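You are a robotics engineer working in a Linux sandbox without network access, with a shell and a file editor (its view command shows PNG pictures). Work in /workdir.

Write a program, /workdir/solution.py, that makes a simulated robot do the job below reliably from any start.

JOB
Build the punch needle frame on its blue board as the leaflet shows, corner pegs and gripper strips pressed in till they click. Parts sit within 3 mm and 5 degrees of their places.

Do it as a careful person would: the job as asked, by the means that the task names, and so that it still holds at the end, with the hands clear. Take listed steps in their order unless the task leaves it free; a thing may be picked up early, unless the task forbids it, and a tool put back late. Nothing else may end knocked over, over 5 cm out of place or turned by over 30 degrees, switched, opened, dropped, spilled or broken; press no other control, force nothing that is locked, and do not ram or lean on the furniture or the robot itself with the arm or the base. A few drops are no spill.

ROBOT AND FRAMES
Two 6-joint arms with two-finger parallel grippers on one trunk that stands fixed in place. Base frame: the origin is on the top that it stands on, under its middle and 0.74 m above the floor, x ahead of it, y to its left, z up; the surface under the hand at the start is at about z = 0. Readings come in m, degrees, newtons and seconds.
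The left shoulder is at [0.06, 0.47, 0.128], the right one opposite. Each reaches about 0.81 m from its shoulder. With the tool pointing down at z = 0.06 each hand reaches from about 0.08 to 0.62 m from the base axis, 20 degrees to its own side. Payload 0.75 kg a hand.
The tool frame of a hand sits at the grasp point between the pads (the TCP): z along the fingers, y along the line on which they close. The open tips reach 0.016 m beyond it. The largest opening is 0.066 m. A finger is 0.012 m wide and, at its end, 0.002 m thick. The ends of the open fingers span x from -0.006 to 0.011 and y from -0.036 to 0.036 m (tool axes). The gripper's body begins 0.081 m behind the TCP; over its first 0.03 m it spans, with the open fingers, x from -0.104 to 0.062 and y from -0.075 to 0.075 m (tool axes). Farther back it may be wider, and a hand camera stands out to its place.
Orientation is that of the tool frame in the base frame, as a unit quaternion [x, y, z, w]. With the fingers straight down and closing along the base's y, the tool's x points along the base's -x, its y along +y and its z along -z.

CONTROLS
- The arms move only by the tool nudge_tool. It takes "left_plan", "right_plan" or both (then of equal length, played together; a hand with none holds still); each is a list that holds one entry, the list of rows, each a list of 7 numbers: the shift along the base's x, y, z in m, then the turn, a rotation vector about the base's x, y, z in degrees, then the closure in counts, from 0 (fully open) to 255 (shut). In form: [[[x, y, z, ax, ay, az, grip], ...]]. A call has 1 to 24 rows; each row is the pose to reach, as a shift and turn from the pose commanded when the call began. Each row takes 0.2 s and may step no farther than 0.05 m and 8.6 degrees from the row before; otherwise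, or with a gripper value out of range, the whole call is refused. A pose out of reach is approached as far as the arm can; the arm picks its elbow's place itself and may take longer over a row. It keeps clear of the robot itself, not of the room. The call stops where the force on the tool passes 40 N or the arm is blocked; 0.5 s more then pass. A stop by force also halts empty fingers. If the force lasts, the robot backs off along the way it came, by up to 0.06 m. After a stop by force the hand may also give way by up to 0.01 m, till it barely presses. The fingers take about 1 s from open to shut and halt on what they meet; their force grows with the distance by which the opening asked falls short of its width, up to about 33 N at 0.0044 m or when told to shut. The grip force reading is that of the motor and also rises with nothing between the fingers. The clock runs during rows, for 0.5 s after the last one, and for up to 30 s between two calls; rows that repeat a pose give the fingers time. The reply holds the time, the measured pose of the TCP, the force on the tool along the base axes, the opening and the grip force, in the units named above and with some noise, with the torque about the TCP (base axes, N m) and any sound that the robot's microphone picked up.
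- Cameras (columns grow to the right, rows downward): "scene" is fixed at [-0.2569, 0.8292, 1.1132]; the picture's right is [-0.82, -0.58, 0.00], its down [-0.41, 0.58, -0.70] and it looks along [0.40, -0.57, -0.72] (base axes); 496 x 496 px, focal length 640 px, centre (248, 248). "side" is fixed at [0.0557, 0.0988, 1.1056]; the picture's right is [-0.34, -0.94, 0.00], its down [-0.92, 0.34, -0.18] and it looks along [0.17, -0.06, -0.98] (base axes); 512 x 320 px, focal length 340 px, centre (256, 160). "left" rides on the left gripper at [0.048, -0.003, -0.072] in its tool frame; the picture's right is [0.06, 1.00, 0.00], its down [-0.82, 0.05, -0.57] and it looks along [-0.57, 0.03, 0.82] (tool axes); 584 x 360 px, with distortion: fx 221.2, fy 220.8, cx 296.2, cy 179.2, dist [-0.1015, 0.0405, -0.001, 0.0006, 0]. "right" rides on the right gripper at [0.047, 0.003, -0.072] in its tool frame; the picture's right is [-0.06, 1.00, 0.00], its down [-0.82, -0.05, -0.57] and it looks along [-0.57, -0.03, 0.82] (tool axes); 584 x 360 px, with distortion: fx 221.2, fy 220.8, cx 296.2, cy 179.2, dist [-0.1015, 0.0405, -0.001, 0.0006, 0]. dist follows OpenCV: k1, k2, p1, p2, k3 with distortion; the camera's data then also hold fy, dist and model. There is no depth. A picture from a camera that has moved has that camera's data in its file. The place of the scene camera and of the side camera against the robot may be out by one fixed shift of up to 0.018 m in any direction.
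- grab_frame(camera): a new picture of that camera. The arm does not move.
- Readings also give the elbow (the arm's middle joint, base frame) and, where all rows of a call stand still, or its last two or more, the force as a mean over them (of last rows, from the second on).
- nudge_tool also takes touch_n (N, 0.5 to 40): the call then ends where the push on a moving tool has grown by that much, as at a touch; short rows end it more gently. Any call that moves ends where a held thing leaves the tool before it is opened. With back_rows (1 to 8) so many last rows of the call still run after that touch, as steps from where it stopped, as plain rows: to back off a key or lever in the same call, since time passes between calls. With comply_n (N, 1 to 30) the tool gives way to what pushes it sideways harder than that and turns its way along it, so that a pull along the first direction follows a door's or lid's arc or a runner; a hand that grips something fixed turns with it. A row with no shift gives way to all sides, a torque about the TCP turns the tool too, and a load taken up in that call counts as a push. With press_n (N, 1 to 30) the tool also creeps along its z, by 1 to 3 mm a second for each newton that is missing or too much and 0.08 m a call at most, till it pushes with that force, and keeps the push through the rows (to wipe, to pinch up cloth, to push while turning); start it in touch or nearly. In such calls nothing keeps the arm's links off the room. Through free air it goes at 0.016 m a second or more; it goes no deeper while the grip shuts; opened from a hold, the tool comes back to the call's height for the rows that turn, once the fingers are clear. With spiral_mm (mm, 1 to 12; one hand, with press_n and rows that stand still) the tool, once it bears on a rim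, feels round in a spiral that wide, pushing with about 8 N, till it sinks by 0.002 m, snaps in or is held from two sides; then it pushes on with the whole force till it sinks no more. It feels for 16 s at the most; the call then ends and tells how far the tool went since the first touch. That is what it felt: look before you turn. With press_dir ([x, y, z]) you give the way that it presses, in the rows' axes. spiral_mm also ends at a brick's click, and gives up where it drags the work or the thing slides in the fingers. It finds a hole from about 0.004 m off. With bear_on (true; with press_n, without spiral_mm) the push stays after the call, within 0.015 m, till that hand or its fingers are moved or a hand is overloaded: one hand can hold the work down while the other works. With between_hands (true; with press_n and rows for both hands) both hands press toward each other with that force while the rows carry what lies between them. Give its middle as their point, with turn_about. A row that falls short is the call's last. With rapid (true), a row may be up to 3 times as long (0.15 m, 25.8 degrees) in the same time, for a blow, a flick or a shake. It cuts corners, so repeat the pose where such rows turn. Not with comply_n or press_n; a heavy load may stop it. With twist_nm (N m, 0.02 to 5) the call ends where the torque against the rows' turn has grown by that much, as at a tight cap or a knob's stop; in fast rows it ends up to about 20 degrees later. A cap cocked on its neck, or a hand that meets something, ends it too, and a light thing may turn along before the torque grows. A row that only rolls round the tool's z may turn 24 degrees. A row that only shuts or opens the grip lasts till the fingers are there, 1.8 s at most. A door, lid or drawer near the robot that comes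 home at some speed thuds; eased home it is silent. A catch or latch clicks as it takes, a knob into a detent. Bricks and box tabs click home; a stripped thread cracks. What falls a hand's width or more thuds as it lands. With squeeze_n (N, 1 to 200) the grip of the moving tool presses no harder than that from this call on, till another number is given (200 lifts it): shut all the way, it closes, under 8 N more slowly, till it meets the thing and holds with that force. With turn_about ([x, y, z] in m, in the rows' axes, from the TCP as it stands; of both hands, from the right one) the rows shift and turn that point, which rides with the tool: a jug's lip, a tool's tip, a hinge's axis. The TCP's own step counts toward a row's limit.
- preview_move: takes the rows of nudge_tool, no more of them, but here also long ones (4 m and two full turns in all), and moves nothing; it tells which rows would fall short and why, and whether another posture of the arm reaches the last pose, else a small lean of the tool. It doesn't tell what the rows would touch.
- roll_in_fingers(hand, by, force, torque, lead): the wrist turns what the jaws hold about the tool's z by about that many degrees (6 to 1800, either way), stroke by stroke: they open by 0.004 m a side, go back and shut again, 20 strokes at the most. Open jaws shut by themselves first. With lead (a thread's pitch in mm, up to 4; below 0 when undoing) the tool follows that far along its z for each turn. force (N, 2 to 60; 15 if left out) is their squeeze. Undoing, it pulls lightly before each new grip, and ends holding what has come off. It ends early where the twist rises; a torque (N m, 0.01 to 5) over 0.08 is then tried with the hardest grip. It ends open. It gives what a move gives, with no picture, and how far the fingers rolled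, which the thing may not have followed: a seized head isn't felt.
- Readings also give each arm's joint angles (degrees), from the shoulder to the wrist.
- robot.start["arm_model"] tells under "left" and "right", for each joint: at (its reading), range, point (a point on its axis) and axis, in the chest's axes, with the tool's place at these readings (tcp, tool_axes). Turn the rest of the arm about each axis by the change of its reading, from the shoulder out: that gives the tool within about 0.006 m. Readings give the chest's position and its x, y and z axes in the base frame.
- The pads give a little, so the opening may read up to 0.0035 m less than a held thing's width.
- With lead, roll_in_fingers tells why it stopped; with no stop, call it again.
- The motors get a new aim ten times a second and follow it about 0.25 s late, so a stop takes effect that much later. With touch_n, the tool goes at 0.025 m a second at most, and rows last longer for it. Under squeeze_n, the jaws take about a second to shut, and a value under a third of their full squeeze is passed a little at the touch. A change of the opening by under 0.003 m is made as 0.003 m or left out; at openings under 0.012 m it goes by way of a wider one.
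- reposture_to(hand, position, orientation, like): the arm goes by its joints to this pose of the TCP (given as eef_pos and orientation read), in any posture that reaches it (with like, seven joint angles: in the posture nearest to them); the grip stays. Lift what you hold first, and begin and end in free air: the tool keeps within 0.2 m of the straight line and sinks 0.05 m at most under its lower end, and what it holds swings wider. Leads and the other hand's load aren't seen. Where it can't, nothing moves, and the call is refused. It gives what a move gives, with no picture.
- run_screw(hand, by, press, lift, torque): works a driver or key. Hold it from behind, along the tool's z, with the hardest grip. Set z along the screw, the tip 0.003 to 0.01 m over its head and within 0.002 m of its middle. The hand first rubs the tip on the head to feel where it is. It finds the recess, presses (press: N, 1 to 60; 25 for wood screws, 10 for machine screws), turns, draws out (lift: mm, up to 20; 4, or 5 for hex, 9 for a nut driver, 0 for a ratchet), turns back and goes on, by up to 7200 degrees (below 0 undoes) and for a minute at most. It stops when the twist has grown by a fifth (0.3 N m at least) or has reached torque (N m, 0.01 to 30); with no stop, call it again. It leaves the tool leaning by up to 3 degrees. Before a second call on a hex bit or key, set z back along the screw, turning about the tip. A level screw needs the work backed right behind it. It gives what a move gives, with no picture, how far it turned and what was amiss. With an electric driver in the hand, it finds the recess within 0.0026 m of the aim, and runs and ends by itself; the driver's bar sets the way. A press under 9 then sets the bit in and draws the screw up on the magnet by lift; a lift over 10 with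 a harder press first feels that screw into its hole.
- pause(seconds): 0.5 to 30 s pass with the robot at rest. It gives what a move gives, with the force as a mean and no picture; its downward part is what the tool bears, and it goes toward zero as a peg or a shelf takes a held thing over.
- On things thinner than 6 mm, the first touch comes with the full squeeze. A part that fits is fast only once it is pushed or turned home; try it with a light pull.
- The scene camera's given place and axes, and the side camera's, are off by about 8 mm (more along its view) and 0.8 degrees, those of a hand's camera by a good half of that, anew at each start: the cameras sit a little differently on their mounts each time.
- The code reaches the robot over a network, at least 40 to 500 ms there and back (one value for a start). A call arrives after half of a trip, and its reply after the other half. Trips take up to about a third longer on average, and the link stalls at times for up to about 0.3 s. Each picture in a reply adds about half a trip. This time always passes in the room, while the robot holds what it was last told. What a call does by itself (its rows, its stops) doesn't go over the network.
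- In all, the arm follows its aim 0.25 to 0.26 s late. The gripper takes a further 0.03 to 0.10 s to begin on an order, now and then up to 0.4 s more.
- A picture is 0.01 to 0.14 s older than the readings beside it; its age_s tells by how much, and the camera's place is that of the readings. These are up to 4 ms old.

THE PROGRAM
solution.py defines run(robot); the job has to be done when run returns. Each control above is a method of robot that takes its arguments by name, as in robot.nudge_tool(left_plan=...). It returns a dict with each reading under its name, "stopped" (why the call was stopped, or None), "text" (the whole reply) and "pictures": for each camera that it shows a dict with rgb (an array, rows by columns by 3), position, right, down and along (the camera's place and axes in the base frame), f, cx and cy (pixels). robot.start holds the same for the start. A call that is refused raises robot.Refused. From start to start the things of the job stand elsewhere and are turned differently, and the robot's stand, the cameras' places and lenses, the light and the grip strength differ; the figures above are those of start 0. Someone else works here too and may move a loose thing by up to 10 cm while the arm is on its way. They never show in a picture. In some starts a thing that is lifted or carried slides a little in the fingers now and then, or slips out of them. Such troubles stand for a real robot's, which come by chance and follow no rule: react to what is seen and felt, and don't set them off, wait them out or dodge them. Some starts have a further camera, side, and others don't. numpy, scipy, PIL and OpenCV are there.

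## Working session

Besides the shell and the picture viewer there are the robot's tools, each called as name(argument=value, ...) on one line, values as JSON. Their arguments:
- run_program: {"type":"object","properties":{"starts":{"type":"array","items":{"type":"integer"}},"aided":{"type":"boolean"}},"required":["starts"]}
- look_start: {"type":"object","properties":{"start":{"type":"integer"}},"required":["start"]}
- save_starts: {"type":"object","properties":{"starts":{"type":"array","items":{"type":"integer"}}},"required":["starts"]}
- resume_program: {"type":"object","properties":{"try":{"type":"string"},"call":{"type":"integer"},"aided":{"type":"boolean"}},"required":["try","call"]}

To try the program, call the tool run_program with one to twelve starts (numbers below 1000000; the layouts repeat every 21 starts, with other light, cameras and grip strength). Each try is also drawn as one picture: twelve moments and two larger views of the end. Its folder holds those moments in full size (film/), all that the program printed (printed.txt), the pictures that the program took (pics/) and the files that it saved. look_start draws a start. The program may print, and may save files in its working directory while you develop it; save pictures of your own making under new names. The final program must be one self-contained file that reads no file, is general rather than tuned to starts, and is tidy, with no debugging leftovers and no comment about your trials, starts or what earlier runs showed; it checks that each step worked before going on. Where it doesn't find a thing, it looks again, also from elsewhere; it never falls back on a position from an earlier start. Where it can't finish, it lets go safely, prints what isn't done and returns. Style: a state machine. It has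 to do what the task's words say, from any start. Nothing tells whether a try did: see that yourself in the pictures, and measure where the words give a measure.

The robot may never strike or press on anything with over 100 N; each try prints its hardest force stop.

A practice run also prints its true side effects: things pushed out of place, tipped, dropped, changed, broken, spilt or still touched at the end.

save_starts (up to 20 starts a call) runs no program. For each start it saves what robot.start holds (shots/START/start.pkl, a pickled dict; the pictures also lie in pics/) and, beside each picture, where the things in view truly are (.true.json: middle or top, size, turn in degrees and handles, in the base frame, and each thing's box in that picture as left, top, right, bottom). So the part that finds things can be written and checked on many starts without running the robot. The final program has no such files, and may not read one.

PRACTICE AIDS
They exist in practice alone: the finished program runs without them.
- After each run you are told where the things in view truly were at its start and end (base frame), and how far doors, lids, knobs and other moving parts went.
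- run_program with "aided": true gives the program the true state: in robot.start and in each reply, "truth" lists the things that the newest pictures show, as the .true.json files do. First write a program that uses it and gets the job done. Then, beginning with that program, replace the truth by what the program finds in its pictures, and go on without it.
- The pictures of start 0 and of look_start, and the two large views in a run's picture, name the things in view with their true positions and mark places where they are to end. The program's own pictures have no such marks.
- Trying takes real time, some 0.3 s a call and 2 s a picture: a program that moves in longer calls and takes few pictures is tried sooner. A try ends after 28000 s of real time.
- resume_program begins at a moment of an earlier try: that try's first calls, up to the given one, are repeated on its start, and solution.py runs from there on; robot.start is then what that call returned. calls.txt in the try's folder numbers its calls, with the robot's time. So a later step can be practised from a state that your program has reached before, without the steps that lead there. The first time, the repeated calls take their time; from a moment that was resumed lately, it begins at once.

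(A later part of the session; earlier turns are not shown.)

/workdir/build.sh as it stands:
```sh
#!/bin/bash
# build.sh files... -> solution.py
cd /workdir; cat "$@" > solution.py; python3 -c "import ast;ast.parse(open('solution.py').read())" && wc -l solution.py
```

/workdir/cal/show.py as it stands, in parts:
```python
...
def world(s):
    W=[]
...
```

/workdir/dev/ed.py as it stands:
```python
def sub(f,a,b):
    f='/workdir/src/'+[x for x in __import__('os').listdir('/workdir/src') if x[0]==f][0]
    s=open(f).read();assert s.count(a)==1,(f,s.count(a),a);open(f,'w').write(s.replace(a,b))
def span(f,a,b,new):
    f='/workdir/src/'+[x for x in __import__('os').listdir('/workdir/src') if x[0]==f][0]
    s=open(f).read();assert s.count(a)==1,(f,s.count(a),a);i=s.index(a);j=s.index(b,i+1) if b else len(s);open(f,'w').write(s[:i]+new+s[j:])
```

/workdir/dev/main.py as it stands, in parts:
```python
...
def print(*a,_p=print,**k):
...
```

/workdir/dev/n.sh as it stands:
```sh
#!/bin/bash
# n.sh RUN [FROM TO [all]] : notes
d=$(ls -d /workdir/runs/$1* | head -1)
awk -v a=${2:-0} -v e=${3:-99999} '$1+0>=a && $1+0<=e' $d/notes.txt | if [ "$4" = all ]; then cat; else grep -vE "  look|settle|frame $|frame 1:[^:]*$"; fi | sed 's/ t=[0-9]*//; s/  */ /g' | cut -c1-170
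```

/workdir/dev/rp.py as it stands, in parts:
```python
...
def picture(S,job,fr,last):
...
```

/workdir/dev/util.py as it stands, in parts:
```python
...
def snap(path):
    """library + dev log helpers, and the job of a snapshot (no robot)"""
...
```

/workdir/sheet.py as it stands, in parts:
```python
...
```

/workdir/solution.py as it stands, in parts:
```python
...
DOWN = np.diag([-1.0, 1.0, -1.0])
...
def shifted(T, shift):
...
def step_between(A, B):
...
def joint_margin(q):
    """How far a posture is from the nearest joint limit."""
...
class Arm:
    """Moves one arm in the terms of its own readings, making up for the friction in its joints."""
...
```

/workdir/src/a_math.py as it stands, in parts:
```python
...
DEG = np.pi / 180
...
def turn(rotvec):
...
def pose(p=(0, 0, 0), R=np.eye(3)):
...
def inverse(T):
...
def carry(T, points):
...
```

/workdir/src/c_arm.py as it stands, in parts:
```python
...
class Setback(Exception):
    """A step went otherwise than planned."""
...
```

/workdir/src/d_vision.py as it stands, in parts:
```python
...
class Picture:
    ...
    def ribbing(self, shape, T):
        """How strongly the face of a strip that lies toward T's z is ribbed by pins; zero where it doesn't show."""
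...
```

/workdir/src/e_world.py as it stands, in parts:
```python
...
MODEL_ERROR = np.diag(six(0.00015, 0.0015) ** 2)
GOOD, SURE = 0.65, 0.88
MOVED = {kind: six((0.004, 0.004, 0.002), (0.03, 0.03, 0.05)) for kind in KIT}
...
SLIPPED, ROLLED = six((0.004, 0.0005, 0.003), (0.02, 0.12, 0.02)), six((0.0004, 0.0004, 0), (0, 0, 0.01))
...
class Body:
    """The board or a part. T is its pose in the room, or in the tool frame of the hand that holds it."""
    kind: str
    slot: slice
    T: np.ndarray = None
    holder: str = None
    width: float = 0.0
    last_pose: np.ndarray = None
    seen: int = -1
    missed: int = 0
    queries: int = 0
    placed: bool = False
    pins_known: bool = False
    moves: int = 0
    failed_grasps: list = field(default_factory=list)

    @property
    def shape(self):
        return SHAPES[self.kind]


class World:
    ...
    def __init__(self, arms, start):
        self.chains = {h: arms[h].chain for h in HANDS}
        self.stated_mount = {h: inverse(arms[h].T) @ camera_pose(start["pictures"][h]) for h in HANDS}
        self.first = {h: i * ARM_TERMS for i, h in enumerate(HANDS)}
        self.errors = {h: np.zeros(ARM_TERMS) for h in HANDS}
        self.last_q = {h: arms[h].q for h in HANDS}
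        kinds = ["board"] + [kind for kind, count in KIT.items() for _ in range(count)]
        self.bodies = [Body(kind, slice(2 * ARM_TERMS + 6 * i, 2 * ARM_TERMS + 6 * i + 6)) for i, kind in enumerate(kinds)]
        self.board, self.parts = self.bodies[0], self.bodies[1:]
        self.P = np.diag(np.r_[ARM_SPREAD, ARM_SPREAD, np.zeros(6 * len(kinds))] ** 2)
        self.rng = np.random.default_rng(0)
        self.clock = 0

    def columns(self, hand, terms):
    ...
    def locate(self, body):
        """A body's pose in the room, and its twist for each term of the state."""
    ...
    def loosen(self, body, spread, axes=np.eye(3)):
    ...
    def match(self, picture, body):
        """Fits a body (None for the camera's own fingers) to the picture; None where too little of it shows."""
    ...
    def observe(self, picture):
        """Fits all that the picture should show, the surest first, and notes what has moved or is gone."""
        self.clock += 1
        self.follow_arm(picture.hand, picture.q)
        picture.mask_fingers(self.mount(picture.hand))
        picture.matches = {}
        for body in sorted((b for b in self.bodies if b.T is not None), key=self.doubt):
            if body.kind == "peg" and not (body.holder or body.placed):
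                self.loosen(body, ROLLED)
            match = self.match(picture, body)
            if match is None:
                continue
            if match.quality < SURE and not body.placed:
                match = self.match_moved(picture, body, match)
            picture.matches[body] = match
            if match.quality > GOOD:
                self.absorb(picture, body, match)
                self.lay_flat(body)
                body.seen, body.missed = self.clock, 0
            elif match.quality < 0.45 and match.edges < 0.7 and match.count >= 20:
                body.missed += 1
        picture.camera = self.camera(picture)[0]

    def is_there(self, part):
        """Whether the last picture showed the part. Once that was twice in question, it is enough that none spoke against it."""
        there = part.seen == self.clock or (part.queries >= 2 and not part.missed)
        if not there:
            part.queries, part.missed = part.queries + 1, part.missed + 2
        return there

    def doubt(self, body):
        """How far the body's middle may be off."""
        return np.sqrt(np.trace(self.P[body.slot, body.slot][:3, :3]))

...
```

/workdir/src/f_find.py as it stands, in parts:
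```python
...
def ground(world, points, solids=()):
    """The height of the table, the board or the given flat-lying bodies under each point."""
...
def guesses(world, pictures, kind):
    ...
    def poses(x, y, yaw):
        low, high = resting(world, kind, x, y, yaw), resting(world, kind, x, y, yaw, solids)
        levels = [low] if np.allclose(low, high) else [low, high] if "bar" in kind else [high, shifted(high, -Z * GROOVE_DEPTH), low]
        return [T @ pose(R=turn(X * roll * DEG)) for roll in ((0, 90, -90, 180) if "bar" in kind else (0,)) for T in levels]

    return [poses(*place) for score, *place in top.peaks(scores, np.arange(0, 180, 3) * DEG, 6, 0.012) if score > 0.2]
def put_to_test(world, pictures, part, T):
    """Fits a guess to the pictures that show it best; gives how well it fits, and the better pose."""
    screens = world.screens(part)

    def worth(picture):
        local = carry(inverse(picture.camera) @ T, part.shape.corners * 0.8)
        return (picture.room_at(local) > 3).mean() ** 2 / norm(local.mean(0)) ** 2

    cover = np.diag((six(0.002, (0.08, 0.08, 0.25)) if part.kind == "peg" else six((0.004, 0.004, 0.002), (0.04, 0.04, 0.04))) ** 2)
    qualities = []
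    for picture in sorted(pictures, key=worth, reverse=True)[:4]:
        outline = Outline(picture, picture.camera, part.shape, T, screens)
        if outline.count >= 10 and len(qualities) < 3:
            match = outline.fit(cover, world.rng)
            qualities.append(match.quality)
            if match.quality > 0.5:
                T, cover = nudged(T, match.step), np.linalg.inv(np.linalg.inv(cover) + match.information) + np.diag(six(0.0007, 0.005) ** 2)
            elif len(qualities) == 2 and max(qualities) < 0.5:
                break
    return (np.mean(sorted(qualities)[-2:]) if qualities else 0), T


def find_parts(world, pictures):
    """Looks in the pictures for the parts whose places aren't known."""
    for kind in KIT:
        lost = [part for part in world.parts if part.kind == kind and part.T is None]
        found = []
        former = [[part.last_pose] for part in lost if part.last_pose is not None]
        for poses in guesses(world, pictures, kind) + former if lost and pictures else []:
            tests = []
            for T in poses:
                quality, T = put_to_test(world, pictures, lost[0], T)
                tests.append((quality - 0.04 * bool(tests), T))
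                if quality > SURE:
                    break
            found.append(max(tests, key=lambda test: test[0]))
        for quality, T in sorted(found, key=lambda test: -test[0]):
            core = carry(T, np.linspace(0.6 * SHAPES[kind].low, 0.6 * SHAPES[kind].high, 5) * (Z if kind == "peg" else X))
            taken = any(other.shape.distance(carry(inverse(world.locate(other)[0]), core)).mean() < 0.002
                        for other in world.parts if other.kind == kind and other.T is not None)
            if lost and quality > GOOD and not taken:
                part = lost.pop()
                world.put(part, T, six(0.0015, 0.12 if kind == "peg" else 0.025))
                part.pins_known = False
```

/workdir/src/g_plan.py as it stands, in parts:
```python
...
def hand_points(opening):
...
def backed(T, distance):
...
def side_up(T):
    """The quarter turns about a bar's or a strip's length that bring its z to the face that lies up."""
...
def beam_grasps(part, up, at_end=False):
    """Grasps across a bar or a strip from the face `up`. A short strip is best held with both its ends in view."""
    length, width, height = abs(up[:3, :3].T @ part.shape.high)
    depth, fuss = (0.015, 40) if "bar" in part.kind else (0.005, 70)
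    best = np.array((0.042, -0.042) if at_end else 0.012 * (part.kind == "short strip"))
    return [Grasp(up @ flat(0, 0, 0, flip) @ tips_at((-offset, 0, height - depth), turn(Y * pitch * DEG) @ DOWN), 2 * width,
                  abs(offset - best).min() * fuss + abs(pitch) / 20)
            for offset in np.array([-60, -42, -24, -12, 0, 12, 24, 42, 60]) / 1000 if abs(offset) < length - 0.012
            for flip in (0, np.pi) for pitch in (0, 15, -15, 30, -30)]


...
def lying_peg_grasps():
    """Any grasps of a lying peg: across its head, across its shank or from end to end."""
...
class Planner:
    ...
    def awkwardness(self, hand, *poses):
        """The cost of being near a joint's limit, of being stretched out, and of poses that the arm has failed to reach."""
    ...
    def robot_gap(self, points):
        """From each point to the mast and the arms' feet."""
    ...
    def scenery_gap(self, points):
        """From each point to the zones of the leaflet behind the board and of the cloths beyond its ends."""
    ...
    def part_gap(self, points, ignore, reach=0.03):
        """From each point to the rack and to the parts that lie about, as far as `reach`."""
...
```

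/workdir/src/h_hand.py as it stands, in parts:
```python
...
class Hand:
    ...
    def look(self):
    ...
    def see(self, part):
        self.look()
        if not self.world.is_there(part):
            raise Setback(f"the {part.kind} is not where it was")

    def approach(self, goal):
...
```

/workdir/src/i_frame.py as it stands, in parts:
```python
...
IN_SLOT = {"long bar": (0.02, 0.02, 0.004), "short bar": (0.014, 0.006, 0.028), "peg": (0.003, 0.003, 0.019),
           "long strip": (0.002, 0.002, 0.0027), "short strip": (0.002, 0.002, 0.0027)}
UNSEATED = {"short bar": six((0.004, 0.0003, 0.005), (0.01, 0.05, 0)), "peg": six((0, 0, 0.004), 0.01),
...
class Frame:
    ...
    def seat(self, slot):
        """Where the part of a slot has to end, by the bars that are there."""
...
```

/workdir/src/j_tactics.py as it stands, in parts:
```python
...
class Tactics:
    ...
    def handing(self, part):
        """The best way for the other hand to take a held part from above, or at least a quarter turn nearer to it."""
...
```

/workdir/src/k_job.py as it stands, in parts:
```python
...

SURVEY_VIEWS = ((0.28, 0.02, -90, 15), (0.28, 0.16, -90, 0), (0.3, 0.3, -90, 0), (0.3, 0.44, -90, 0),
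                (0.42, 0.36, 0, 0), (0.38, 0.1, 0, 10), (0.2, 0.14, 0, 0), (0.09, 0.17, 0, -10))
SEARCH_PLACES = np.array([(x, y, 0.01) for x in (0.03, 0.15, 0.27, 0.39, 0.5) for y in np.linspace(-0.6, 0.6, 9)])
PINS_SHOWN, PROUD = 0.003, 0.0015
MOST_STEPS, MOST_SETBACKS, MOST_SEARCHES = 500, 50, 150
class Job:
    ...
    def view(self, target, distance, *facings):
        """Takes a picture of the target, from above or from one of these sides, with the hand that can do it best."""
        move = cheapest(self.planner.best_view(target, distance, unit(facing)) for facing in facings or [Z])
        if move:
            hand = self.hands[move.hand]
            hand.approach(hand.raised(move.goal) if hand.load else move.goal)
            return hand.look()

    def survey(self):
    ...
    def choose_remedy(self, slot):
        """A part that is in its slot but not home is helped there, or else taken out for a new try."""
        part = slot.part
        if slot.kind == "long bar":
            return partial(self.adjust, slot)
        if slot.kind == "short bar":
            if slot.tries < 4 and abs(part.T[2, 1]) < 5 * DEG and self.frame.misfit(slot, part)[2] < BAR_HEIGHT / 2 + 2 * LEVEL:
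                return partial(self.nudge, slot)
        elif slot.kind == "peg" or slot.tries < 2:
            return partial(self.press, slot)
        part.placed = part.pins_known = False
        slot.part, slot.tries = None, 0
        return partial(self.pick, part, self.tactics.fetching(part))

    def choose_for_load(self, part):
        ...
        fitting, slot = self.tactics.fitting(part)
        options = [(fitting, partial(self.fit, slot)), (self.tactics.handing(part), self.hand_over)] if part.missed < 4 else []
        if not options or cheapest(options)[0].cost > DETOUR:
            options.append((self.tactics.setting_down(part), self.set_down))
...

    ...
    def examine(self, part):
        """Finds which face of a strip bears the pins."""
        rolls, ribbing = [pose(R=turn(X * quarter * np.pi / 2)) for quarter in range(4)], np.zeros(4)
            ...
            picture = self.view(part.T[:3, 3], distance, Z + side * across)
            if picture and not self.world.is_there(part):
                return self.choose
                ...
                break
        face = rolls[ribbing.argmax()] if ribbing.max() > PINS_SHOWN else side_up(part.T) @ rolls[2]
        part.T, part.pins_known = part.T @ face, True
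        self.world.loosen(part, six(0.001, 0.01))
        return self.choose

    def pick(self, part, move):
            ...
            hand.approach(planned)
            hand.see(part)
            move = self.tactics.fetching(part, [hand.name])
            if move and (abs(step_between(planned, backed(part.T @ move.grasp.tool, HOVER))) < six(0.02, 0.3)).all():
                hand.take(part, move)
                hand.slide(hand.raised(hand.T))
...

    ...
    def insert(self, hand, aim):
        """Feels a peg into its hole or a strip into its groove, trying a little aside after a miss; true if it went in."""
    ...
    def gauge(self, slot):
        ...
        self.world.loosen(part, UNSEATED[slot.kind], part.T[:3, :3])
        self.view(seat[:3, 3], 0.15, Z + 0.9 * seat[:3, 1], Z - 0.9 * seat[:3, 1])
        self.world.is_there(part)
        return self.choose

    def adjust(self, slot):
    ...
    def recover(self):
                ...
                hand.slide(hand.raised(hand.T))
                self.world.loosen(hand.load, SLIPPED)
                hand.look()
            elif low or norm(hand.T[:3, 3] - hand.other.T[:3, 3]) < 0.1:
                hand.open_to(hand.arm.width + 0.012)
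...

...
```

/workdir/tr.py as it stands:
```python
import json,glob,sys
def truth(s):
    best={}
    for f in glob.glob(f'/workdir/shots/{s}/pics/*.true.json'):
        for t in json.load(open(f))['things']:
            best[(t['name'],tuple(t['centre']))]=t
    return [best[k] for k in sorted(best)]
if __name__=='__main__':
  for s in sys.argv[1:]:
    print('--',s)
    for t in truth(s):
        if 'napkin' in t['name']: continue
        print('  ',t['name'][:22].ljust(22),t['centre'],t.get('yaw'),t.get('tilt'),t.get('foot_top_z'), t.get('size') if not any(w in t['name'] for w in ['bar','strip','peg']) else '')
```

```bash
cd /workdir/dev && cat > e1.py <<'EOF'
from ed import *
# strips
sub('g','''"""Grasps across a bar or a strip from the face `up`. A short strip is best held with both its ends in view."""''','''"""Grasps across a bar or a strip from the face `up`. A strip is best held with its near end in the camera's view."""''')
sub('g','''0.012 * (part.kind == "short strip"))''','''{"long strip": 0.032, "short strip": 0.012}.get(part.kind, 0.0))''')
sub('g','''np.array([-60, -42, -24, -12, 0, 12, 24, 42, 60])''','''np.array([-60, -42, -32, -24, -12, 0, 12, 24, 32, 42, 60])''')
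sub('i','''"long strip": (0.002, 0.002, 0.0027), "short strip": (0.002, 0.002, 0.0027)}''','''"long strip": (0.003, 0.002, 0.004), "short strip": (0.003, 0.002, 0.004)}''')
sub('k','PINS_SHOWN, PROUD = 0.003, 0.0015','PINS_SHOWN, PROUD = 0.0025, 0.0015')
sub('k','''            if picture and not self.world.is_there(part):''','''            if picture and not self.world.bears_out(picture, part):''')
sub('k','''        face = rolls[ribbing.argmax()] if ribbing.max() > PINS_SHOWN else side_up(part.T) @ rolls[2]
        part.T, part.pins_known = part.T @ face, True
''','''        unseen_and_high = np.array([(part.T @ roll)[2, 2] for roll in rolls]) - 3 * (ribbing > 0)
        face = rolls[(ribbing if ribbing.max() > PINS_SHOWN else unseen_and_high).argmax()]
        part.T, part.pins_known = part.T @ face, True
''')
sub('k','''"""Finds which face of a strip bears the pins."""''','''"""Finds which face of a strip bears the pins: the one that shows them, or else one that can't be seen."""''')
sub('k','''        part.placed = part.pins_known = False
        slot.part, slot.tries = None, 0
''','''        part.placed, slot.part, slot.tries = False, None, 0
''')
sub('k','''        options = [(fitting, partial(self.fit, slot)), (self.tactics.handing(part), self.hand_over)] if part.missed < 4 else []
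''','''        clear = part.missed < 4 and (part.pins_known or "strip" not in part.kind)
        options = [(fitting, partial(self.fit, slot)), (self.tactics.handing(part), self.hand_over)] if clear else []
''')
sub('k','''        hand.see(part)
        if any(host.part.missed for host in slot.hosts):
            raise Setback("the frame is not where it was")
''','''        picture = hand.see(part)
        if "strip" in part.kind and 0 < picture.ribbing(part.shape, self.world.locate(part)[0]) < PINS_SHOWN:
            part.pins_known = False
            raise Setback("the strip's pins are not on top")
        for host in slot.hosts:
            if host.part.missed:
                host.part.missed += 1
                raise Setback("the frame is not where it was")
''')
sub('k','''        self.view(seat[:3, 3], 0.15, Z + 0.9 * seat[:3, 1], Z - 0.9 * seat[:3, 1])
        self.world.is_there(part)
        return self.choose
''','''        picture = self.view(seat[:3, 3], 0.15, Z + 0.9 * seat[:3, 1], Z - 0.9 * seat[:3, 1])
        if picture:
            self.world.bears_out(picture, part)
        return self.choose
''')
sub('k','''                self.world.loosen(hand.load, SLIPPED)
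                hand.look()
''','''                hand.look()
''')
sub('k','(0.3, 0.3, -90, 0), (0.3, 0.44, -90, 0)','(0.3, 0.33, -90, 0), (0.3, 0.5, -90, 0)')
sub('h','''        self.look()
        if not self.world.is_there(part):
            raise Setback(f"the {part.kind} is not where it was")
''','''        picture = self.look()
        if not self.world.bears_out(picture, part):
            raise Setback(f"the {part.kind} is not where it was")
        return picture
''')
span('e','    def is_there(self, part):','    def doubt','''    def bears_out(self, picture, part):
        """Whether the picture shows the part. Once that was twice in question, it is enough that none spoke against it."""
        needed = FAIR if part.holder else SURE if "bar" in part.kind and not part.placed else GOOD
        there = (part in picture.matches and picture.matches[part].quality > needed) or (part.queries >= 2 and not part.missed)
        if not there:
            part.queries, part.missed = part.queries + 1, part.missed + 2
        return there

''')
sub('e','GOOD, SURE = 0.65, 0.88','FAIR, GOOD, SURE = 0.5, 0.65, 0.88')
sub('e','    seen: int = -1\n','')
sub('e','        self.clock = 0\n','')
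sub('e','        self.clock += 1\n','')
sub('e','body.seen, body.missed = self.clock, 0','body.missed = 0')
sub('f','''        return [T @ pose(R=turn(X * roll * DEG)) for roll in ((0, 90, -90, 180) if "bar" in kind else (0,)) for T in levels]
''','''        variants = ((0, 0), (0.012, 0), (-0.012, 0), (0, 90), (0, -90), (0, 180)) if "bar" in kind else ((0, 0),)
        return [T @ pose(X * along, turn(X * roll * DEG)) for along, roll in variants for T in levels]
''')
sub('f','''                tests.append((quality - 0.04 * bool(tests), T))
''','''                tipped = "bar" in kind and T[2, 2] < 0.7
                tests.append((quality - 0.04 * bool(tests), T, tipped))
''')
sub('f','''            found.append(max(tests, key=lambda test: test[0]))
        for quality, T in sorted(found, key=lambda test: -test[0]):
''','''            found.append(max(tests, key=merit))
        for quality, T, _ in sorted(found, key=merit, reverse=True):
''')
sub('f','''    """Looks in the pictures for the parts whose places aren't known."""
''','''    """Looks in the pictures for the parts whose places aren't known. A bar is taken for tipped only on clear evidence."""
    merit = lambda test: test[0] - 0.15 * test[2]
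''')
sub('f','''            if match.quality > 0.5:''','''            if match.quality > FAIR:''')
sub('f','''max(qualities) < 0.5:''','''max(qualities) < FAIR:''')
EOF
python3 e1.py && grep -n "\.seen\|clock\|is_there" ../src/*.py *.py | head; export OMP_NUM_THREADS=1; (python3 sv.py 036_start130 036_start131 036_start135 035_start132 > /tmp/a.txt &  python3 sv.py 035_start130 035_start131 035_start142 036_start142 >/tmp/b.txt; wait); cat /tmp/a.txt /tmp/b.txt
```

```text
../src/b_shapes.py:42:        """A profile in x and z, anticlockwise, drawn out along y."""
../src/b_shapes.py:115:        point, tangent, outward, shown, outline = super().seen_from(eye)
../src/d_vision.py:148:        point, tangent, outward, shown, outline = shape.seen_from(eye)
e1.py:8:sub('k','''            if picture and not self.world.is_there(part):''','''            if picture and not self.world.bears_out(picture, part):''')
e1.py:37:        self.world.is_there(part)
e1.py:50:        if not self.world.is_there(part):
e1.py:57:span('e','    def is_there(self, part):','    def doubt','''    def bears_out(self, picture, part):
e1.py:68:sub('e','        self.clock = 0\n','')
e1.py:69:sub('e','        self.clock += 1\n','')
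e1.py:70:sub('e','body.seen, body.missed = self.clock, 0','body.missed = 0')
035_start132 10:4 11:5 12:4 1:1 2:3 3:2 4:2 5:4 6:4 7:4 8:4 9:4 lost [] missed [] 10s
036_start130 10:3 11:3 12:3 1:4 2:4 3:4 4:4 5:3 6:3 7:4 8:4 9:4 lost [] missed [] 10s
036_start131 10:2 11:4 12:2 1:4 2:4 3:5 4:5 5:2 6:4 7:4 8:4 9:3 lost [] missed [] 11s
036_start135 10:8 11:7 12:7 1:7 2:7 3:7 4:8 5:7 6:7 7:7 8:7 9:7 lost [] missed [] 12s
035_start130 10:3 11:4 12:3 1:4 2:3 3:4 4:3 5:4 6:4 7:4 8:4 9:4 lost [] missed [] 11s
035_start131 10:3 11:2 12:4 1:4 2:5 3:5 4:4 5:2 6:4 7:3 8:4 9:2 lost [] missed [] 11s
035_start142 10:1 11:1 12:1 1:2 2:1 3:2 4:2 5:2 6:2 7:1 8:1 9:3 lost [] missed [] 11s
036_start142 10:3 11:2 12:1 1:2 2:1 3:1 4:1 5:2 6:2 7:3 8:1 9:2 lost [] missed [] 12s
```

```bash
cd /workdir/dev && ./n.sh 036_start142 500 560 | head -40; ls ../runs/036_start142/snap | sort -n | tail -12 | tr '\n' ' '; cat > t32.py <<'EOF'
from util import *
S,job=snap('036_start142:525');w=job.world;pl=job.planner
for i,b in enumerate(w.bodies):
    if b.kind=='peg' and not b.placed and b.T is not None:
        print(i,b.T[:3,3],b.T[:3,2],'board frame',(S.inverse(w.board.T)@b.T)[:3,3],(S.inverse(w.board.T)@b.T)[:3,2],b.missed)
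        part=b
print(w.board.T)
rows=[]
for g in S.lying_peg_grasps():
    T=part.T@g.tool
    aw=pl.awkwardness('right',T,S.backed(T,S.HOVER))
    best=(-1,)
    for spare in (0.009,0.006,0.004,0.003,0.002):
        pts=S.carry(T,S.hand_points(g.width+2*spare))
        floor=(pts[:,2]-S.ground(w,pts)).min();pg=pl.part_gap(pts,part,0.01).min()
        best=max(best,(min(spare,pg,3*floor),spare,pg,floor,pl.robot_gap(pts).min(),pl.scenery_gap(pts).min()))
    rows.append((aw,g.width,g.cost,*np.array(best)*1e3,*T[:3,2],*T[:3,0]))
rows=np.array(rows);print(len(rows),np.isfinite(rows[:,0]).sum())
ok=rows[np.isfinite(rows[:,0])];print(ok[np.argsort(-ok[:,3])][:14].round(2))
print(rows[np.argsort(-rows[:,3])][:10].round(2))
EOF
python3 t32.py; python3 lk.py 036_start142 534 528 -s 1.5
```

```text
511 lower [[-1.0, 1.2, -5.5]] F[ 1. -3. 5.] (2)
513 insert True (24)
519 ! nudge_tool snap 
520 push True -0.6/6/1 -3.9/6/3 -2.9/9/3 -0.6/12/2 -1.6/16/3 -3.7/11/4 -0.5/-2/1 drift [-0.3 0.5]
525 frame 1:[0.3 0.6 0.2] 6:[0.4 0.1 0.1]C
525 SETBACK no way to bring a peg to its place was found
525 RECOVER
527 CHECK p11
538 find_parts lost [] 2s
538 SETBACK no way to bring a peg to its place was found
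538 RECOVER
540 CHECK p11
544 find_parts lost [11] 1s
544 SEARCH p11
552 find_parts lost [11] 3s
552 SEARCH p11
560 find_parts lost [11] 1s
560 SEARCH p11
622.pkl 632.pkl 634.pkl 644.pkl 646.pkl 656.pkl 658.pkl 668.pkl 670.pkl 680.pkl 682.pkl 692.pkl 11 [ 0.21 -0.51  0.02] [ 0.91 -0.41  0.  ] board frame [-0.11 -0.41  0.02] [ 0.92 -0.4   0.  ] 0
[[ 1.    0.    0.    0.32]
 [-0.    1.    0.   -0.1 ]
 [ 0.    0.    1.    0.  ]
 [ 0.    0.    0.    1.  ]]
200 126
[[  0.14   0.04   3.     9.     9.    10.     4.02 -22.32   6.62   0.2    0.46  -0.87  -0.35  -0.79  -0.5 ]
 [  0.19   0.04   2.4    9.     9.    10.     4.92 -20.27  17.07   0.11   0.24  -0.97  -0.39  -0.88  -0.26]
 [  0.15   0.04   1.8    9.     9.    10.     6.1  -22.81  26.85   0.    -0.    -1.     0.41   0.91  -0.  ]
 [  0.16   0.04   0.3    9.     9.     9.86   4.1  -22.86  26.85   0.    -0.    -1.     0.41   0.91  -0.  ]
 [  0.13   0.04   3.     9.     9.    10.     4.02 -23.51   6.03   0.2    0.46  -0.87   0.35   0.79   0.5 ]
 [  0.19   0.04   2.4    9.     9.    10.     4.92 -19.21  15.26   0.11   0.24  -0.97   0.39   0.88   0.26]
 [  0.21   0.04   0.9    8.97   9.    10.     2.99 -19.32  15.14   0.11   0.24  -0.97  -0.39  -0.88  -0.26]
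 [  0.21   0.04   0.9    8.97   9.    10.     2.99 -19.86  15.74   0.11   0.24  -0.97   0.39   0.88   0.26]
 [  0.14   0.04   1.8    8.61   9.     8.61   6.1  -23.6   35.26   0.    -0.    -1.    -0.41  -0.91   0.  ]
 [  0.15   0.04   0.3    8.34   9.     8.34   4.1  -23.64  33.67   0.    -0.    -1.    -0.41  -0.91   0.  ]
 [  0.05   0.04   2.4    7.11   9.     7.11   4.92 -22.09  40.    -0.1   -0.24  -0.97   0.39   0.88  -0.26]
 [  0.15   0.04   1.5    6.86   9.    10.     2.29 -23.05   6.22   0.2    0.46  -0.87  -0.35  -0.79  -0.5 ]
 [  0.14   0.04   1.5    6.86   9.    10.     2.29 -23.44   6.94   0.2    0.46  -0.87   0.35   0.79   0.5 ]
 [  0.05   0.04   0.9    6.37   9.     6.37   2.99 -22.19  39.53  -0.1   -0.24  -0.97   0.39   0.88  -0.26]]
[[  0.15   0.04   1.8    9.     9.    10.     6.1  -22.81  26.85   0.    -0.    -1.     0.41   0.91  -0.  ]
 [  0.16   0.04   0.3    9.     9.     9.86   4.1  -22.86  26.85   0.    -0.    -1.     0.41   0.91  -0.  ]
 [  0.13   0.04   3.     9.     9.    10.     4.02 -23.51   6.03   0.2    0.46  -0.87   0.35   0.79   0.5 ]
 [  0.19   0.04   2.4    9.     9.    10.     4.92 -19.21  15.26   0.11   0.24  -0.97   0.39   0.88   0.26]
 [  0.14   0.04   3.     9.     9.    10.     4.02 -22.32   6.62   0.2    0.46  -0.87  -0.35  -0.79  -0.5 ]
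 [  0.19   0.04   2.4    9.     9.    10.     4.92 -20.27  17.07   0.11   0.24  -0.97  -0.39  -0.88  -0.26]
 [  0.21   0.04   0.9    8.97   9.    10.     2.99 -19.32  15.14   0.11   0.24  -0.97  -0.39  -0.88  -0.26]
 [  0.21   0.04   0.9    8.97   9.    10.     2.99 -19.86  15.74   0.11   0.24  -0.97   0.39   0.88   0.26]
 [  0.14   0.04   1.8    8.61   9.     8.61   6.1  -23.6   35.26   0.    -0.    -1.    -0.41  -0.91   0.  ]
 [  0.15   0.04   0.3    8.34   9.     8.34   4.1  -23.64  33.67   0.    -0.    -1.    -0.41  -0.91   0.  ]]
```

View /workdir/v/a.png

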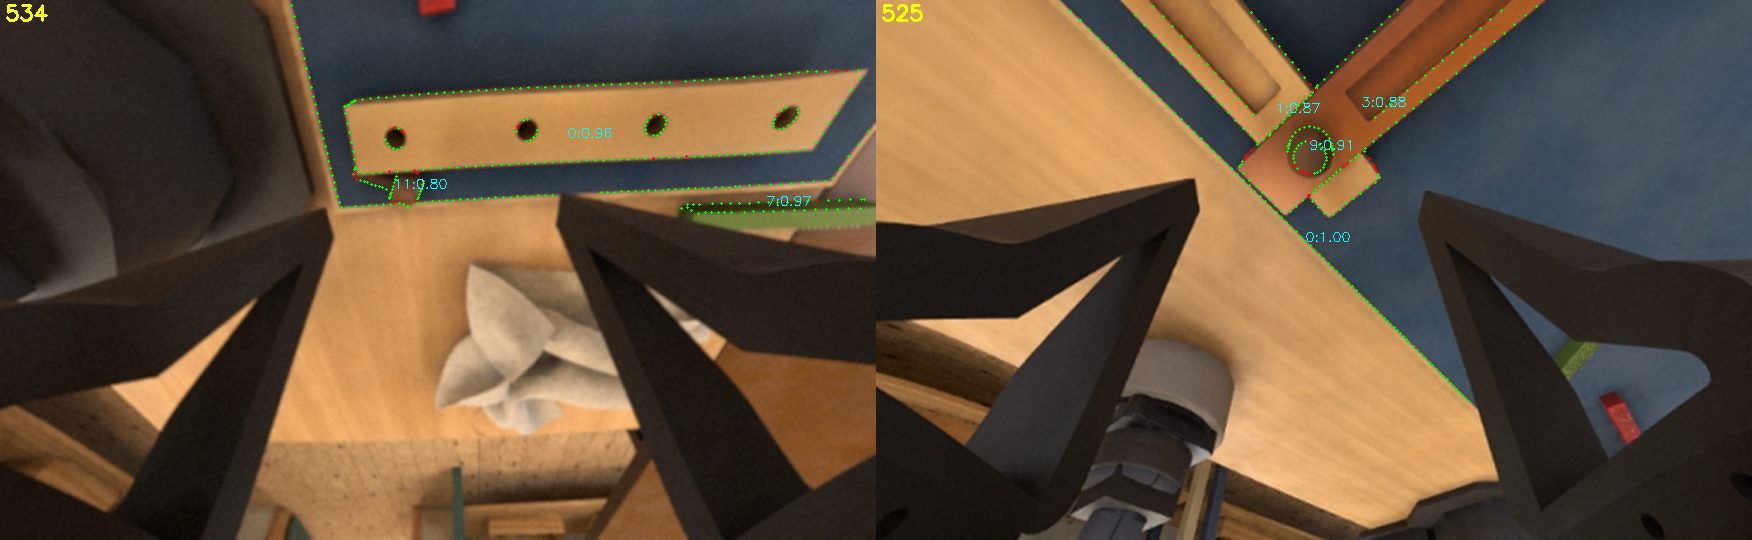

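```bash
cd /workdir/dev && cat >> t32.py <<'EOF'
np.set_printoptions(precision=4)
print('---');ok=ok[ok[:,7]>-10];print(ok[np.argsort(-ok[:,3])][:12].round(2))
print((S.inverse(w.board.T)@part.T)[:3])
EOF
python3 t32.py | sed -n '/---/,$p'; python3 - <<'EOF'
import sys;sys.path.insert(0,'/workdir/dev')
from util import *
for L in range(21):
    t=truth(L);b=[x for x in t if 'board' in x['name']]
    for x in t:
        if 'peg' in x['name'] and 'rack' not in x['name']:
            c=np.array(x['centre']);r=np.hypot(c[0]-.06,abs(c[1])-.47)
            if r<0.23 or c[1]<-0.46: print(L,c,round(r,3),{k:v for k,v in x.items() if k not in('name','centre','box','size')})
EOF
```

```text
---
[[  0.     0.02   3.1   -0.63   2.    -0.63   0.31  32.98  -5.07  -0.18   0.43  -0.88  -0.91   0.28   0.32]
 [  0.07   0.02   3.1   -0.9    2.    -0.9    0.31  -3.41  -0.87  -0.18   0.43  -0.88   0.91  -0.28  -0.32]
 [  0.     0.04   1.5   -1.2    9.    -1.2    2.29  -7.44  53.4   -0.2   -0.46  -0.87  -0.35  -0.79   0.5 ]
 [  0.     0.04   3.    -1.83   9.    -1.83   4.02  -6.86  54.32  -0.2   -0.46  -0.87  -0.35  -0.79   0.5 ]
 [  0.07   0.02   2.3   -2.14   2.    -2.14   1.87   4.06   8.41   0.14   0.31  -0.94  -0.91   0.41  -0.  ]
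 [  0.26   0.02   3.7   -2.28   2.    -0.03  -0.76  36.4  -13.03  -0.41   0.49  -0.77   0.83  -0.15  -0.54]
 [  0.     0.02   3.7   -2.28   2.    -0.03  -0.76  48.81 -21.41  -0.41   0.49  -0.77  -0.83   0.15   0.54]
 [  0.     0.01   3.7   -2.58   2.    -2.58   0.93  32.52 -17.69  -0.41   0.49  -0.77  -0.83   0.15   0.54]
 [  0.22   0.01   3.7   -2.58   2.    -2.58   0.93  19.44 -11.24  -0.41   0.49  -0.77   0.83  -0.15  -0.54]
 [  0.     0.02   1.4   -3.11   2.    -3.11   1.35  48.73 -18.49  -0.52   0.23  -0.82  -0.75   0.33   0.57]
 [  0.     0.02   2.9   -3.12   2.    -3.12   3.35  48.73 -18.49  -0.52   0.23  -0.82  -0.75   0.33   0.57]
 [  0.     0.01   3.1   -3.17   2.    -3.17   1.99  16.13  -5.1   -0.18   0.43  -0.88  -0.91   0.28   0.32]]
[[ 0.0014  0.4029  0.9152 -0.1062]
 [-0.0006  0.9153 -0.4029 -0.4104]
 [-1.     -0.      0.0015  0.0169]]
3 [ 0.181 -0.343  0.017] 0.175 {'yaw': 93.0, 'tilt': 90, 'foot_top_z': [0.006, 0.028]}
3 [ 0.248 -0.345  0.017] 0.226 {'yaw': 143.0, 'tilt': 90, 'foot_top_z': [0.006, 0.028]}
5 [ 0.154 -0.328  0.009] 0.17 {'yaw': -67.0, 'tilt': 90, 'foot_top_z': [-0.003, 0.021]}
6 [ 0.144 -0.326  0.009] 0.167 {'yaw': -105.0, 'tilt': 90, 'foot_top_z': [0.0, 0.018]}
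8 [ 0.132 -0.319  0.009] 0.167 {'yaw': -26.0, 'tilt': 90, 'foot_top_z': [-0.002, 0.02]}
9 [ 0.146 -0.29   0.009] 0.199 {'yaw': -49.0, 'tilt': 90, 'foot_top_z': [-0.002, 0.02]}
10 [ 0.138 -0.266  0.009] 0.218 {'yaw': 28.0, 'tilt': 90, 'foot_top_z': [-0.002, 0.02]}
11 [ 0.194 -0.347  0.009] 0.182 {'yaw': -14.0, 'tilt': 90, 'foot_top_z': [-0.003, 0.021]}
12 [ 0.2   -0.352  0.009] 0.183 {'yaw': -64.0, 'tilt': 90, 'foot_top_z': [-0.002, 0.02]}
14 [ 0.129 -0.314  0.009] 0.171 {'yaw': -162.0, 'tilt': 90, 'foot_top_z': [-0.001, 0.019]}
16 [ 0.153 -0.34   0.009] 0.16 {'yaw': -126.0, 'tilt': 90, 'foot_top_z': [-0.001, 0.019]}
16 [ 0.207 -0.505  0.017] 0.151 {'yaw': 152.0, 'tilt': 90, 'foot_top_z': [0.008, 0.026]}
16 [ 0.291 -0.528  0.012] 0.238 {'yaw': -84.0, 'tilt': 101, 'foot_top_z': [-0.001, 0.024]}
17 [ 0.15  -0.282  0.009] 0.208 {'yaw': -127.0, 'tilt': 90, 'foot_top_z': [-0.002, 0.02]}
17 [ 0.151 -0.313  0.009] 0.181 {'yaw': 127.0, 'tilt': 90, 'foot_top_z': [-0.002, 0.02]}
18 [ 0.18  -0.301  0.017] 0.207 {'yaw': 125.0, 'tilt': 90, 'foot_top_z': [0.006, 0.028]}
19 [ 0.154 -0.364  0.007] 0.142 {'yaw': -170.0, 'tilt': 77, 'foot_top_z': [-0.009, 0.024]}
19 [ 0.273 -0.43   0.017] 0.217 {'yaw': 19.0, 'tilt': 90, 'foot_top_z': [0.006, 0.028]}
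20 [ 0.139 -0.297  0.009] 0.19 {'yaw': -77.0, 'tilt': 90, 'foot_top_z': [-0.002, 0.02]}
```

```bash
cd /workdir && cat > dev/x_preview.py <<'EOF'

def run(robot):
    arm=Arm(robot,'right');sh=arm.chain.shoulder
    for az in (-15,50):
      for yaw in (90,0,180):
        for r in (0.17,0.15,0.135,0.12,0.105,0.09):
            d=turn(Z*az*DEG)@X
            T=pose((*(sh+d*r)[:2],0.028),turn(Z*(az+yaw)*DEG)@DOWN)
            rows=[]
            for G in (shifted(T,0.05*Z+d*(0.22-r)),shifted(T,0.05*Z),T):
                s=step_between(arm.T,G);rows.append([*map(float,s[:3]),*map(float,s[3:]/DEG),60])
            try: t=robot.preview_move(right_plan=[rows])['text']
            except Exception as e: t=repr(e)
            q=arm.chain.inverse(T)
            print(az,yaw,r,'margin %.2f'%joint_margin(q),t[:230].replace('\n',' '))
EOF
./build.sh src/a*.py src/b*.py src/c*.py dev/x_preview.py && tail -3 solution.py
```

```text
465 solution.py
            except Exception as e: t=repr(e)
            q=arm.chain.inverse(T)
            print(az,yaw,r,'margin %.2f'%joint_margin(q),t[:230].replace('\n',' '))
```

run_program(starts=[142], aided=true)

```text
start 142: the program ran to its end; ended at 5 s after 36 calls; force stops 0; side effects: none; picture: runs/037_start142/film.png
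truly, at the start (base frame, m): long frame bar middle [0.128, 0.179, 0.017], turned 127.0 degrees; short frame bar middle [0.307, 0.185, 0.02], turned -90.0 degrees; short frame bar middle [0.393, 0.228, 0.02], turned 76.0 degrees; long gripper strip middle [0.231, -0.359, 0.015], turned -84.0 degrees; long gripper strip middle [0.275, -0.34, 0.015], turned -90.0 degrees; short gripper strip middle [0.255, -0.186, 0.015], turned -140.0 degrees; short gripper strip middle [0.436, -0.542, 0.007], turned -2.0 degrees; corner peg middle [0.207, -0.505, 0.017], turned 152.0 degrees; corner peg middle [0.153, -0.34, 0.009], turned -126.0 degrees; corner peg middle [0.291, -0.528, 0.012], turned -84.0 degrees; corner peg middle [0.439, -0.375, 0.017], turned -138.0 degrees; long frame bar middle [0.375, -0.06, 0.02], turned -88.0 degrees; yellow t-shirt middle [0.286, 0.48, 0.032], its own corners (two of the hem, then the upper outer ends) [[0.29, 0.401, 0.001], [0.282, 0.473, 0.001], [0.384, 0.529, 0.001], [0.209, 0.425, 0.001]], the middle of its top edge [0.308, 0.564, 0.005], 20% lying open; cream napkin middle [0.327, -0.642, 0.022], its own corners [[0.408, -0.572, 0.001], [0.369, -0.693, 0.001], [0.342, -0.757, 0.001], [0.296, -0.587, 0.046]], 24% lying open; frame kit board middle [0.317, -0.095, 0.016], turned -90.0 degrees; frame leaflet middle [0.6, -0.138, 0.133], turned -92.0 degrees
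truly, at the end (base frame, m): long frame bar middle [0.128, 0.179, 0.017], turned 127.0 degrees; short frame bar middle [0.307, 0.185, 0.02], turned -90.0 degrees; short frame bar middle [0.393, 0.228, 0.02], turned 76.0 degrees; long gripper strip middle [0.231, -0.359, 0.015], turned -84.0 degrees; long gripper strip middle [0.275, -0.34, 0.015], turned -90.0 degrees; short gripper strip middle [0.255, -0.186, 0.015], turned -140.0 degrees; short gripper strip middle [0.436, -0.542, 0.007], turned -2.0 degrees; corner peg middle [0.207, -0.505, 0.017], turned 152.0 degrees; corner peg middle [0.153, -0.34, 0.009], turned -126.0 degrees; corner peg middle [0.291, -0.528, 0.012], turned -84.0 degrees; corner peg middle [0.439, -0.375, 0.017], turned -138.0 degrees; long frame bar middle [0.375, -0.06, 0.02], turned -88.0 degrees; yellow t-shirt middle [0.286, 0.48, 0.032], its own corners (two of the hem, then the upper outer ends) [[0.29, 0.401, 0.001], [0.282, 0.473, 0.001], [0.384, 0.529, 0.001], [0.209, 0.425, 0.001]], the middle of its top edge [0.308, 0.564, 0.005], 20% lying open; cream napkin middle [0.327, -0.642, 0.022], its own corners [[0.408, -0.572, 0.001], [0.369, -0.693, 0.001], [0.342, -0.757, 0.001], [0.296, -0.587, 0.046]], 24% lying open; frame kit board middle [0.317, -0.095, 0.016], turned -90.0 degrees; frame leaflet middle [0.6, -0.138, 0.133], turned -92.0 degrees
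t hand would fall short: row 2, 3 (row 2: the arm would meet the robot's body; short by 0.069 m and 0.0 degrees; no clear posture reaches the last pose from here)
50 0 0.17 margin 0.23 every row is in reach
50 0 0.15 margin 0.17 every row is in reach
50 0 0.135 margin 0.12 right hand would fall short: row 3 (row 3: the arm would meet the robot's body; short by 0.009 m and 0.0 degrees; no clear posture reaches the last pose from here; it does with the tool turned by [-15.0, -1.0, 0.0] degrees about t
50 0 0.12 margin 0.08 right hand would fall short: row 2, 3 (row 2: the arm would meet the robot's body; short by 0.006 m and 0.0 degrees; no clear posture reaches the last pose from here)
50 0 0.105 margin 0.05 right hand would fall short: row 2, 3 (row 2: the arm would meet the robot's body; short by 0.02 m and 0.0 degrees; no clear posture reaches the last pose from here)
50 0 0.09 margin 0.01 right hand would fall short: row 2, 3 (row 2: the arm would meet the robot's body; short by 0.035 m and 0.0 degrees; no clear posture reaches the last pose from here)
50 180 0.17 margin -0.21 right hand would fall short: row 1, 2, 3 (row 1: joint 6 at its end (1 is at the shoulder); short by 0.007 m and 3.0 degrees; no clear posture reaches the last pose from here; it does with the tool turned by [10.0, 11.0, 0.0] degr
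50 180 0.15 margin -0.21 right hand would fall short: row 1, 2, 3 (row 1: joint 6 at its end (1 is at the shoulder); short by 0.007 m and 3.0 degrees; no clear posture reaches the last pose from here; it does with the tool turned by [10.0, 11.0, 0.0] degr
50 180 0.135 margin -0.21 right hand would fall short: row 1, 2, 3 (row 1: joint 6 at its end (1 is at the shoulder); short by 0.007 m and 3.0 degrees; no clear posture reaches the last pose from here; it does with the tool turned by [-15.0, -1.0, 0.0] deg
50 180 0.12 margin -0.21 right hand would fall short: row 1, 2, 3 (row 1: joint 6 at its end (1 is at the shoulder); short by 0.007 m and 3.0 degrees; no clear posture reaches the last pose from here; it does with the tool turned by [-30.0, -3.0, 0.0] deg
50 180 0.105 margin -0.21 right hand would fall short: row 1, 2, 3 (row 1: joint 6 at its end (1 is at the shoulder); short by 0.007 m and 3.0 degrees; no clear posture reaches the last pose from here)
50 180 0.09 margin -0.21 right hand would fall short: row 1, 2, 3 (row 1: joint 6 at its end (1 is at the shoulder); short by 0.007 m and 3.0 degrees; no clear posture reaches the last pose from here)
```

```bash
cd /workdir && ./build.sh src/*.py && cut -c1-190 runs/037_start142/printed.txt | head -24 | sed 's/right hand would fall short//; s/no clear.*//'
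```

```text
2461 solution.py
-15 90 0.17 margin 0.23 : row 3 (row 3: the arm would meet the robot's body; short by 0.029 m and 0.0 degrees; 
-15 90 0.15 margin 0.17 : row 2, 3 (row 2: the arm would meet the robot's body; short by 0.012 m and 0.0 degrees; 
-15 90 0.135 margin 0.12 : row 2, 3 (row 2: the arm would meet the robot's body; short by 0.027 m and 0.0 degrees; 
-15 90 0.12 margin 0.08 : row 2, 3 (row 2: the arm would meet the robot's body; short by 0.041 m and 0.0 degrees; 
-15 90 0.105 margin 0.05 : row 2, 3 (row 2: the arm would meet the robot's body; short by 0.056 m and 0.0 degrees; 
-15 90 0.09 margin 0.01 : row 2, 3 (row 2: the arm would meet the robot's body; short by 0.071 m and 0.0 degrees; 
-15 0 0.17 margin 0.23 every row is in reach
-15 0 0.15 margin 0.17 every row is in reach
-15 0 0.135 margin 0.12 : row 3 (row 3: the arm would meet the robot's body; short by 0.012 m and 0.0 degrees; 
-15 0 0.12 margin 0.08 : row 2, 3 (row 2: the arm would meet the robot's body; short by 0.008 m and 0.0 degrees; 
-15 0 0.105 margin 0.05 : row 2, 3 (row 2: the arm would meet the robot's body; short by 0.021 m and 0.0 degrees; 
-15 0 0.09 margin 0.01 : row 2, 3 (row 2: the arm would meet the robot's body; short by 0.036 m and 0.0 degrees; 
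-15 180 0.17 margin -0.21 : row 1, 2, 3 (row 1: joint 6 at its end (1 is at the shoulder); short by 0.005 m and 3.0 degrees; 
-15 180 0.15 margin -0.21 : row 1, 2, 3 (row 1: joint 6 at its end (1 is at the shoulder); short by 0.005 m and 3.0 degrees; 
-15 180 0.135 margin -0.21 : row 1, 2, 3 (row 1: joint 6 at its end (1 is at the shoulder); short by 0.005 m and 3.0 degrees; 
-15 180 0.12 margin -0.21 : row 1, 2, 3 (row 1: joint 6 at its end (1 is at the shoulder); short by 0.005 m and 3.0 degrees; 
-15 180 0.105 margin -0.21 : row 1, 2, 3 (row 1: joint 6 at its end (1 is at the shoulder); short by 0.005 m and 3.0 degrees; 
-15 180 0.09 margin -0.21 : row 1, 2, 3 (row 1: joint 6 at its end (1 is at the shoulder); short by 0.005 m and 3.0 degrees; 
50 90 0.17 margin 0.23 : row 3 (row 3: the arm would meet the robot's body; short by 0.024 m and 0.0 degrees; 
50 90 0.15 margin 0.17 : row 2, 3 (row 2: the arm would meet the robot's body; short by 0.009 m and 0.0 degrees; 
50 90 0.135 margin 0.12 : row 2, 3 (row 2: the arm would meet the robot's body; short by 0.024 m and 0.0 degrees; 
50 90 0.12 margin 0.08 : row 2, 3 (row 2: the arm would meet the robot's body; short by 0.039 m and 0.0 degrees; 
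50 90 0.105 margin 0.05 : row 2, 3 (row 2: the arm would meet the robot's body; short by 0.054 m and 0.0 degrees; 
50 90 0.09 margin 0.01 : row 2, 3 (row 2: the arm would meet the robot's body; short by 0.069 m and 0.0 degrees; 
```

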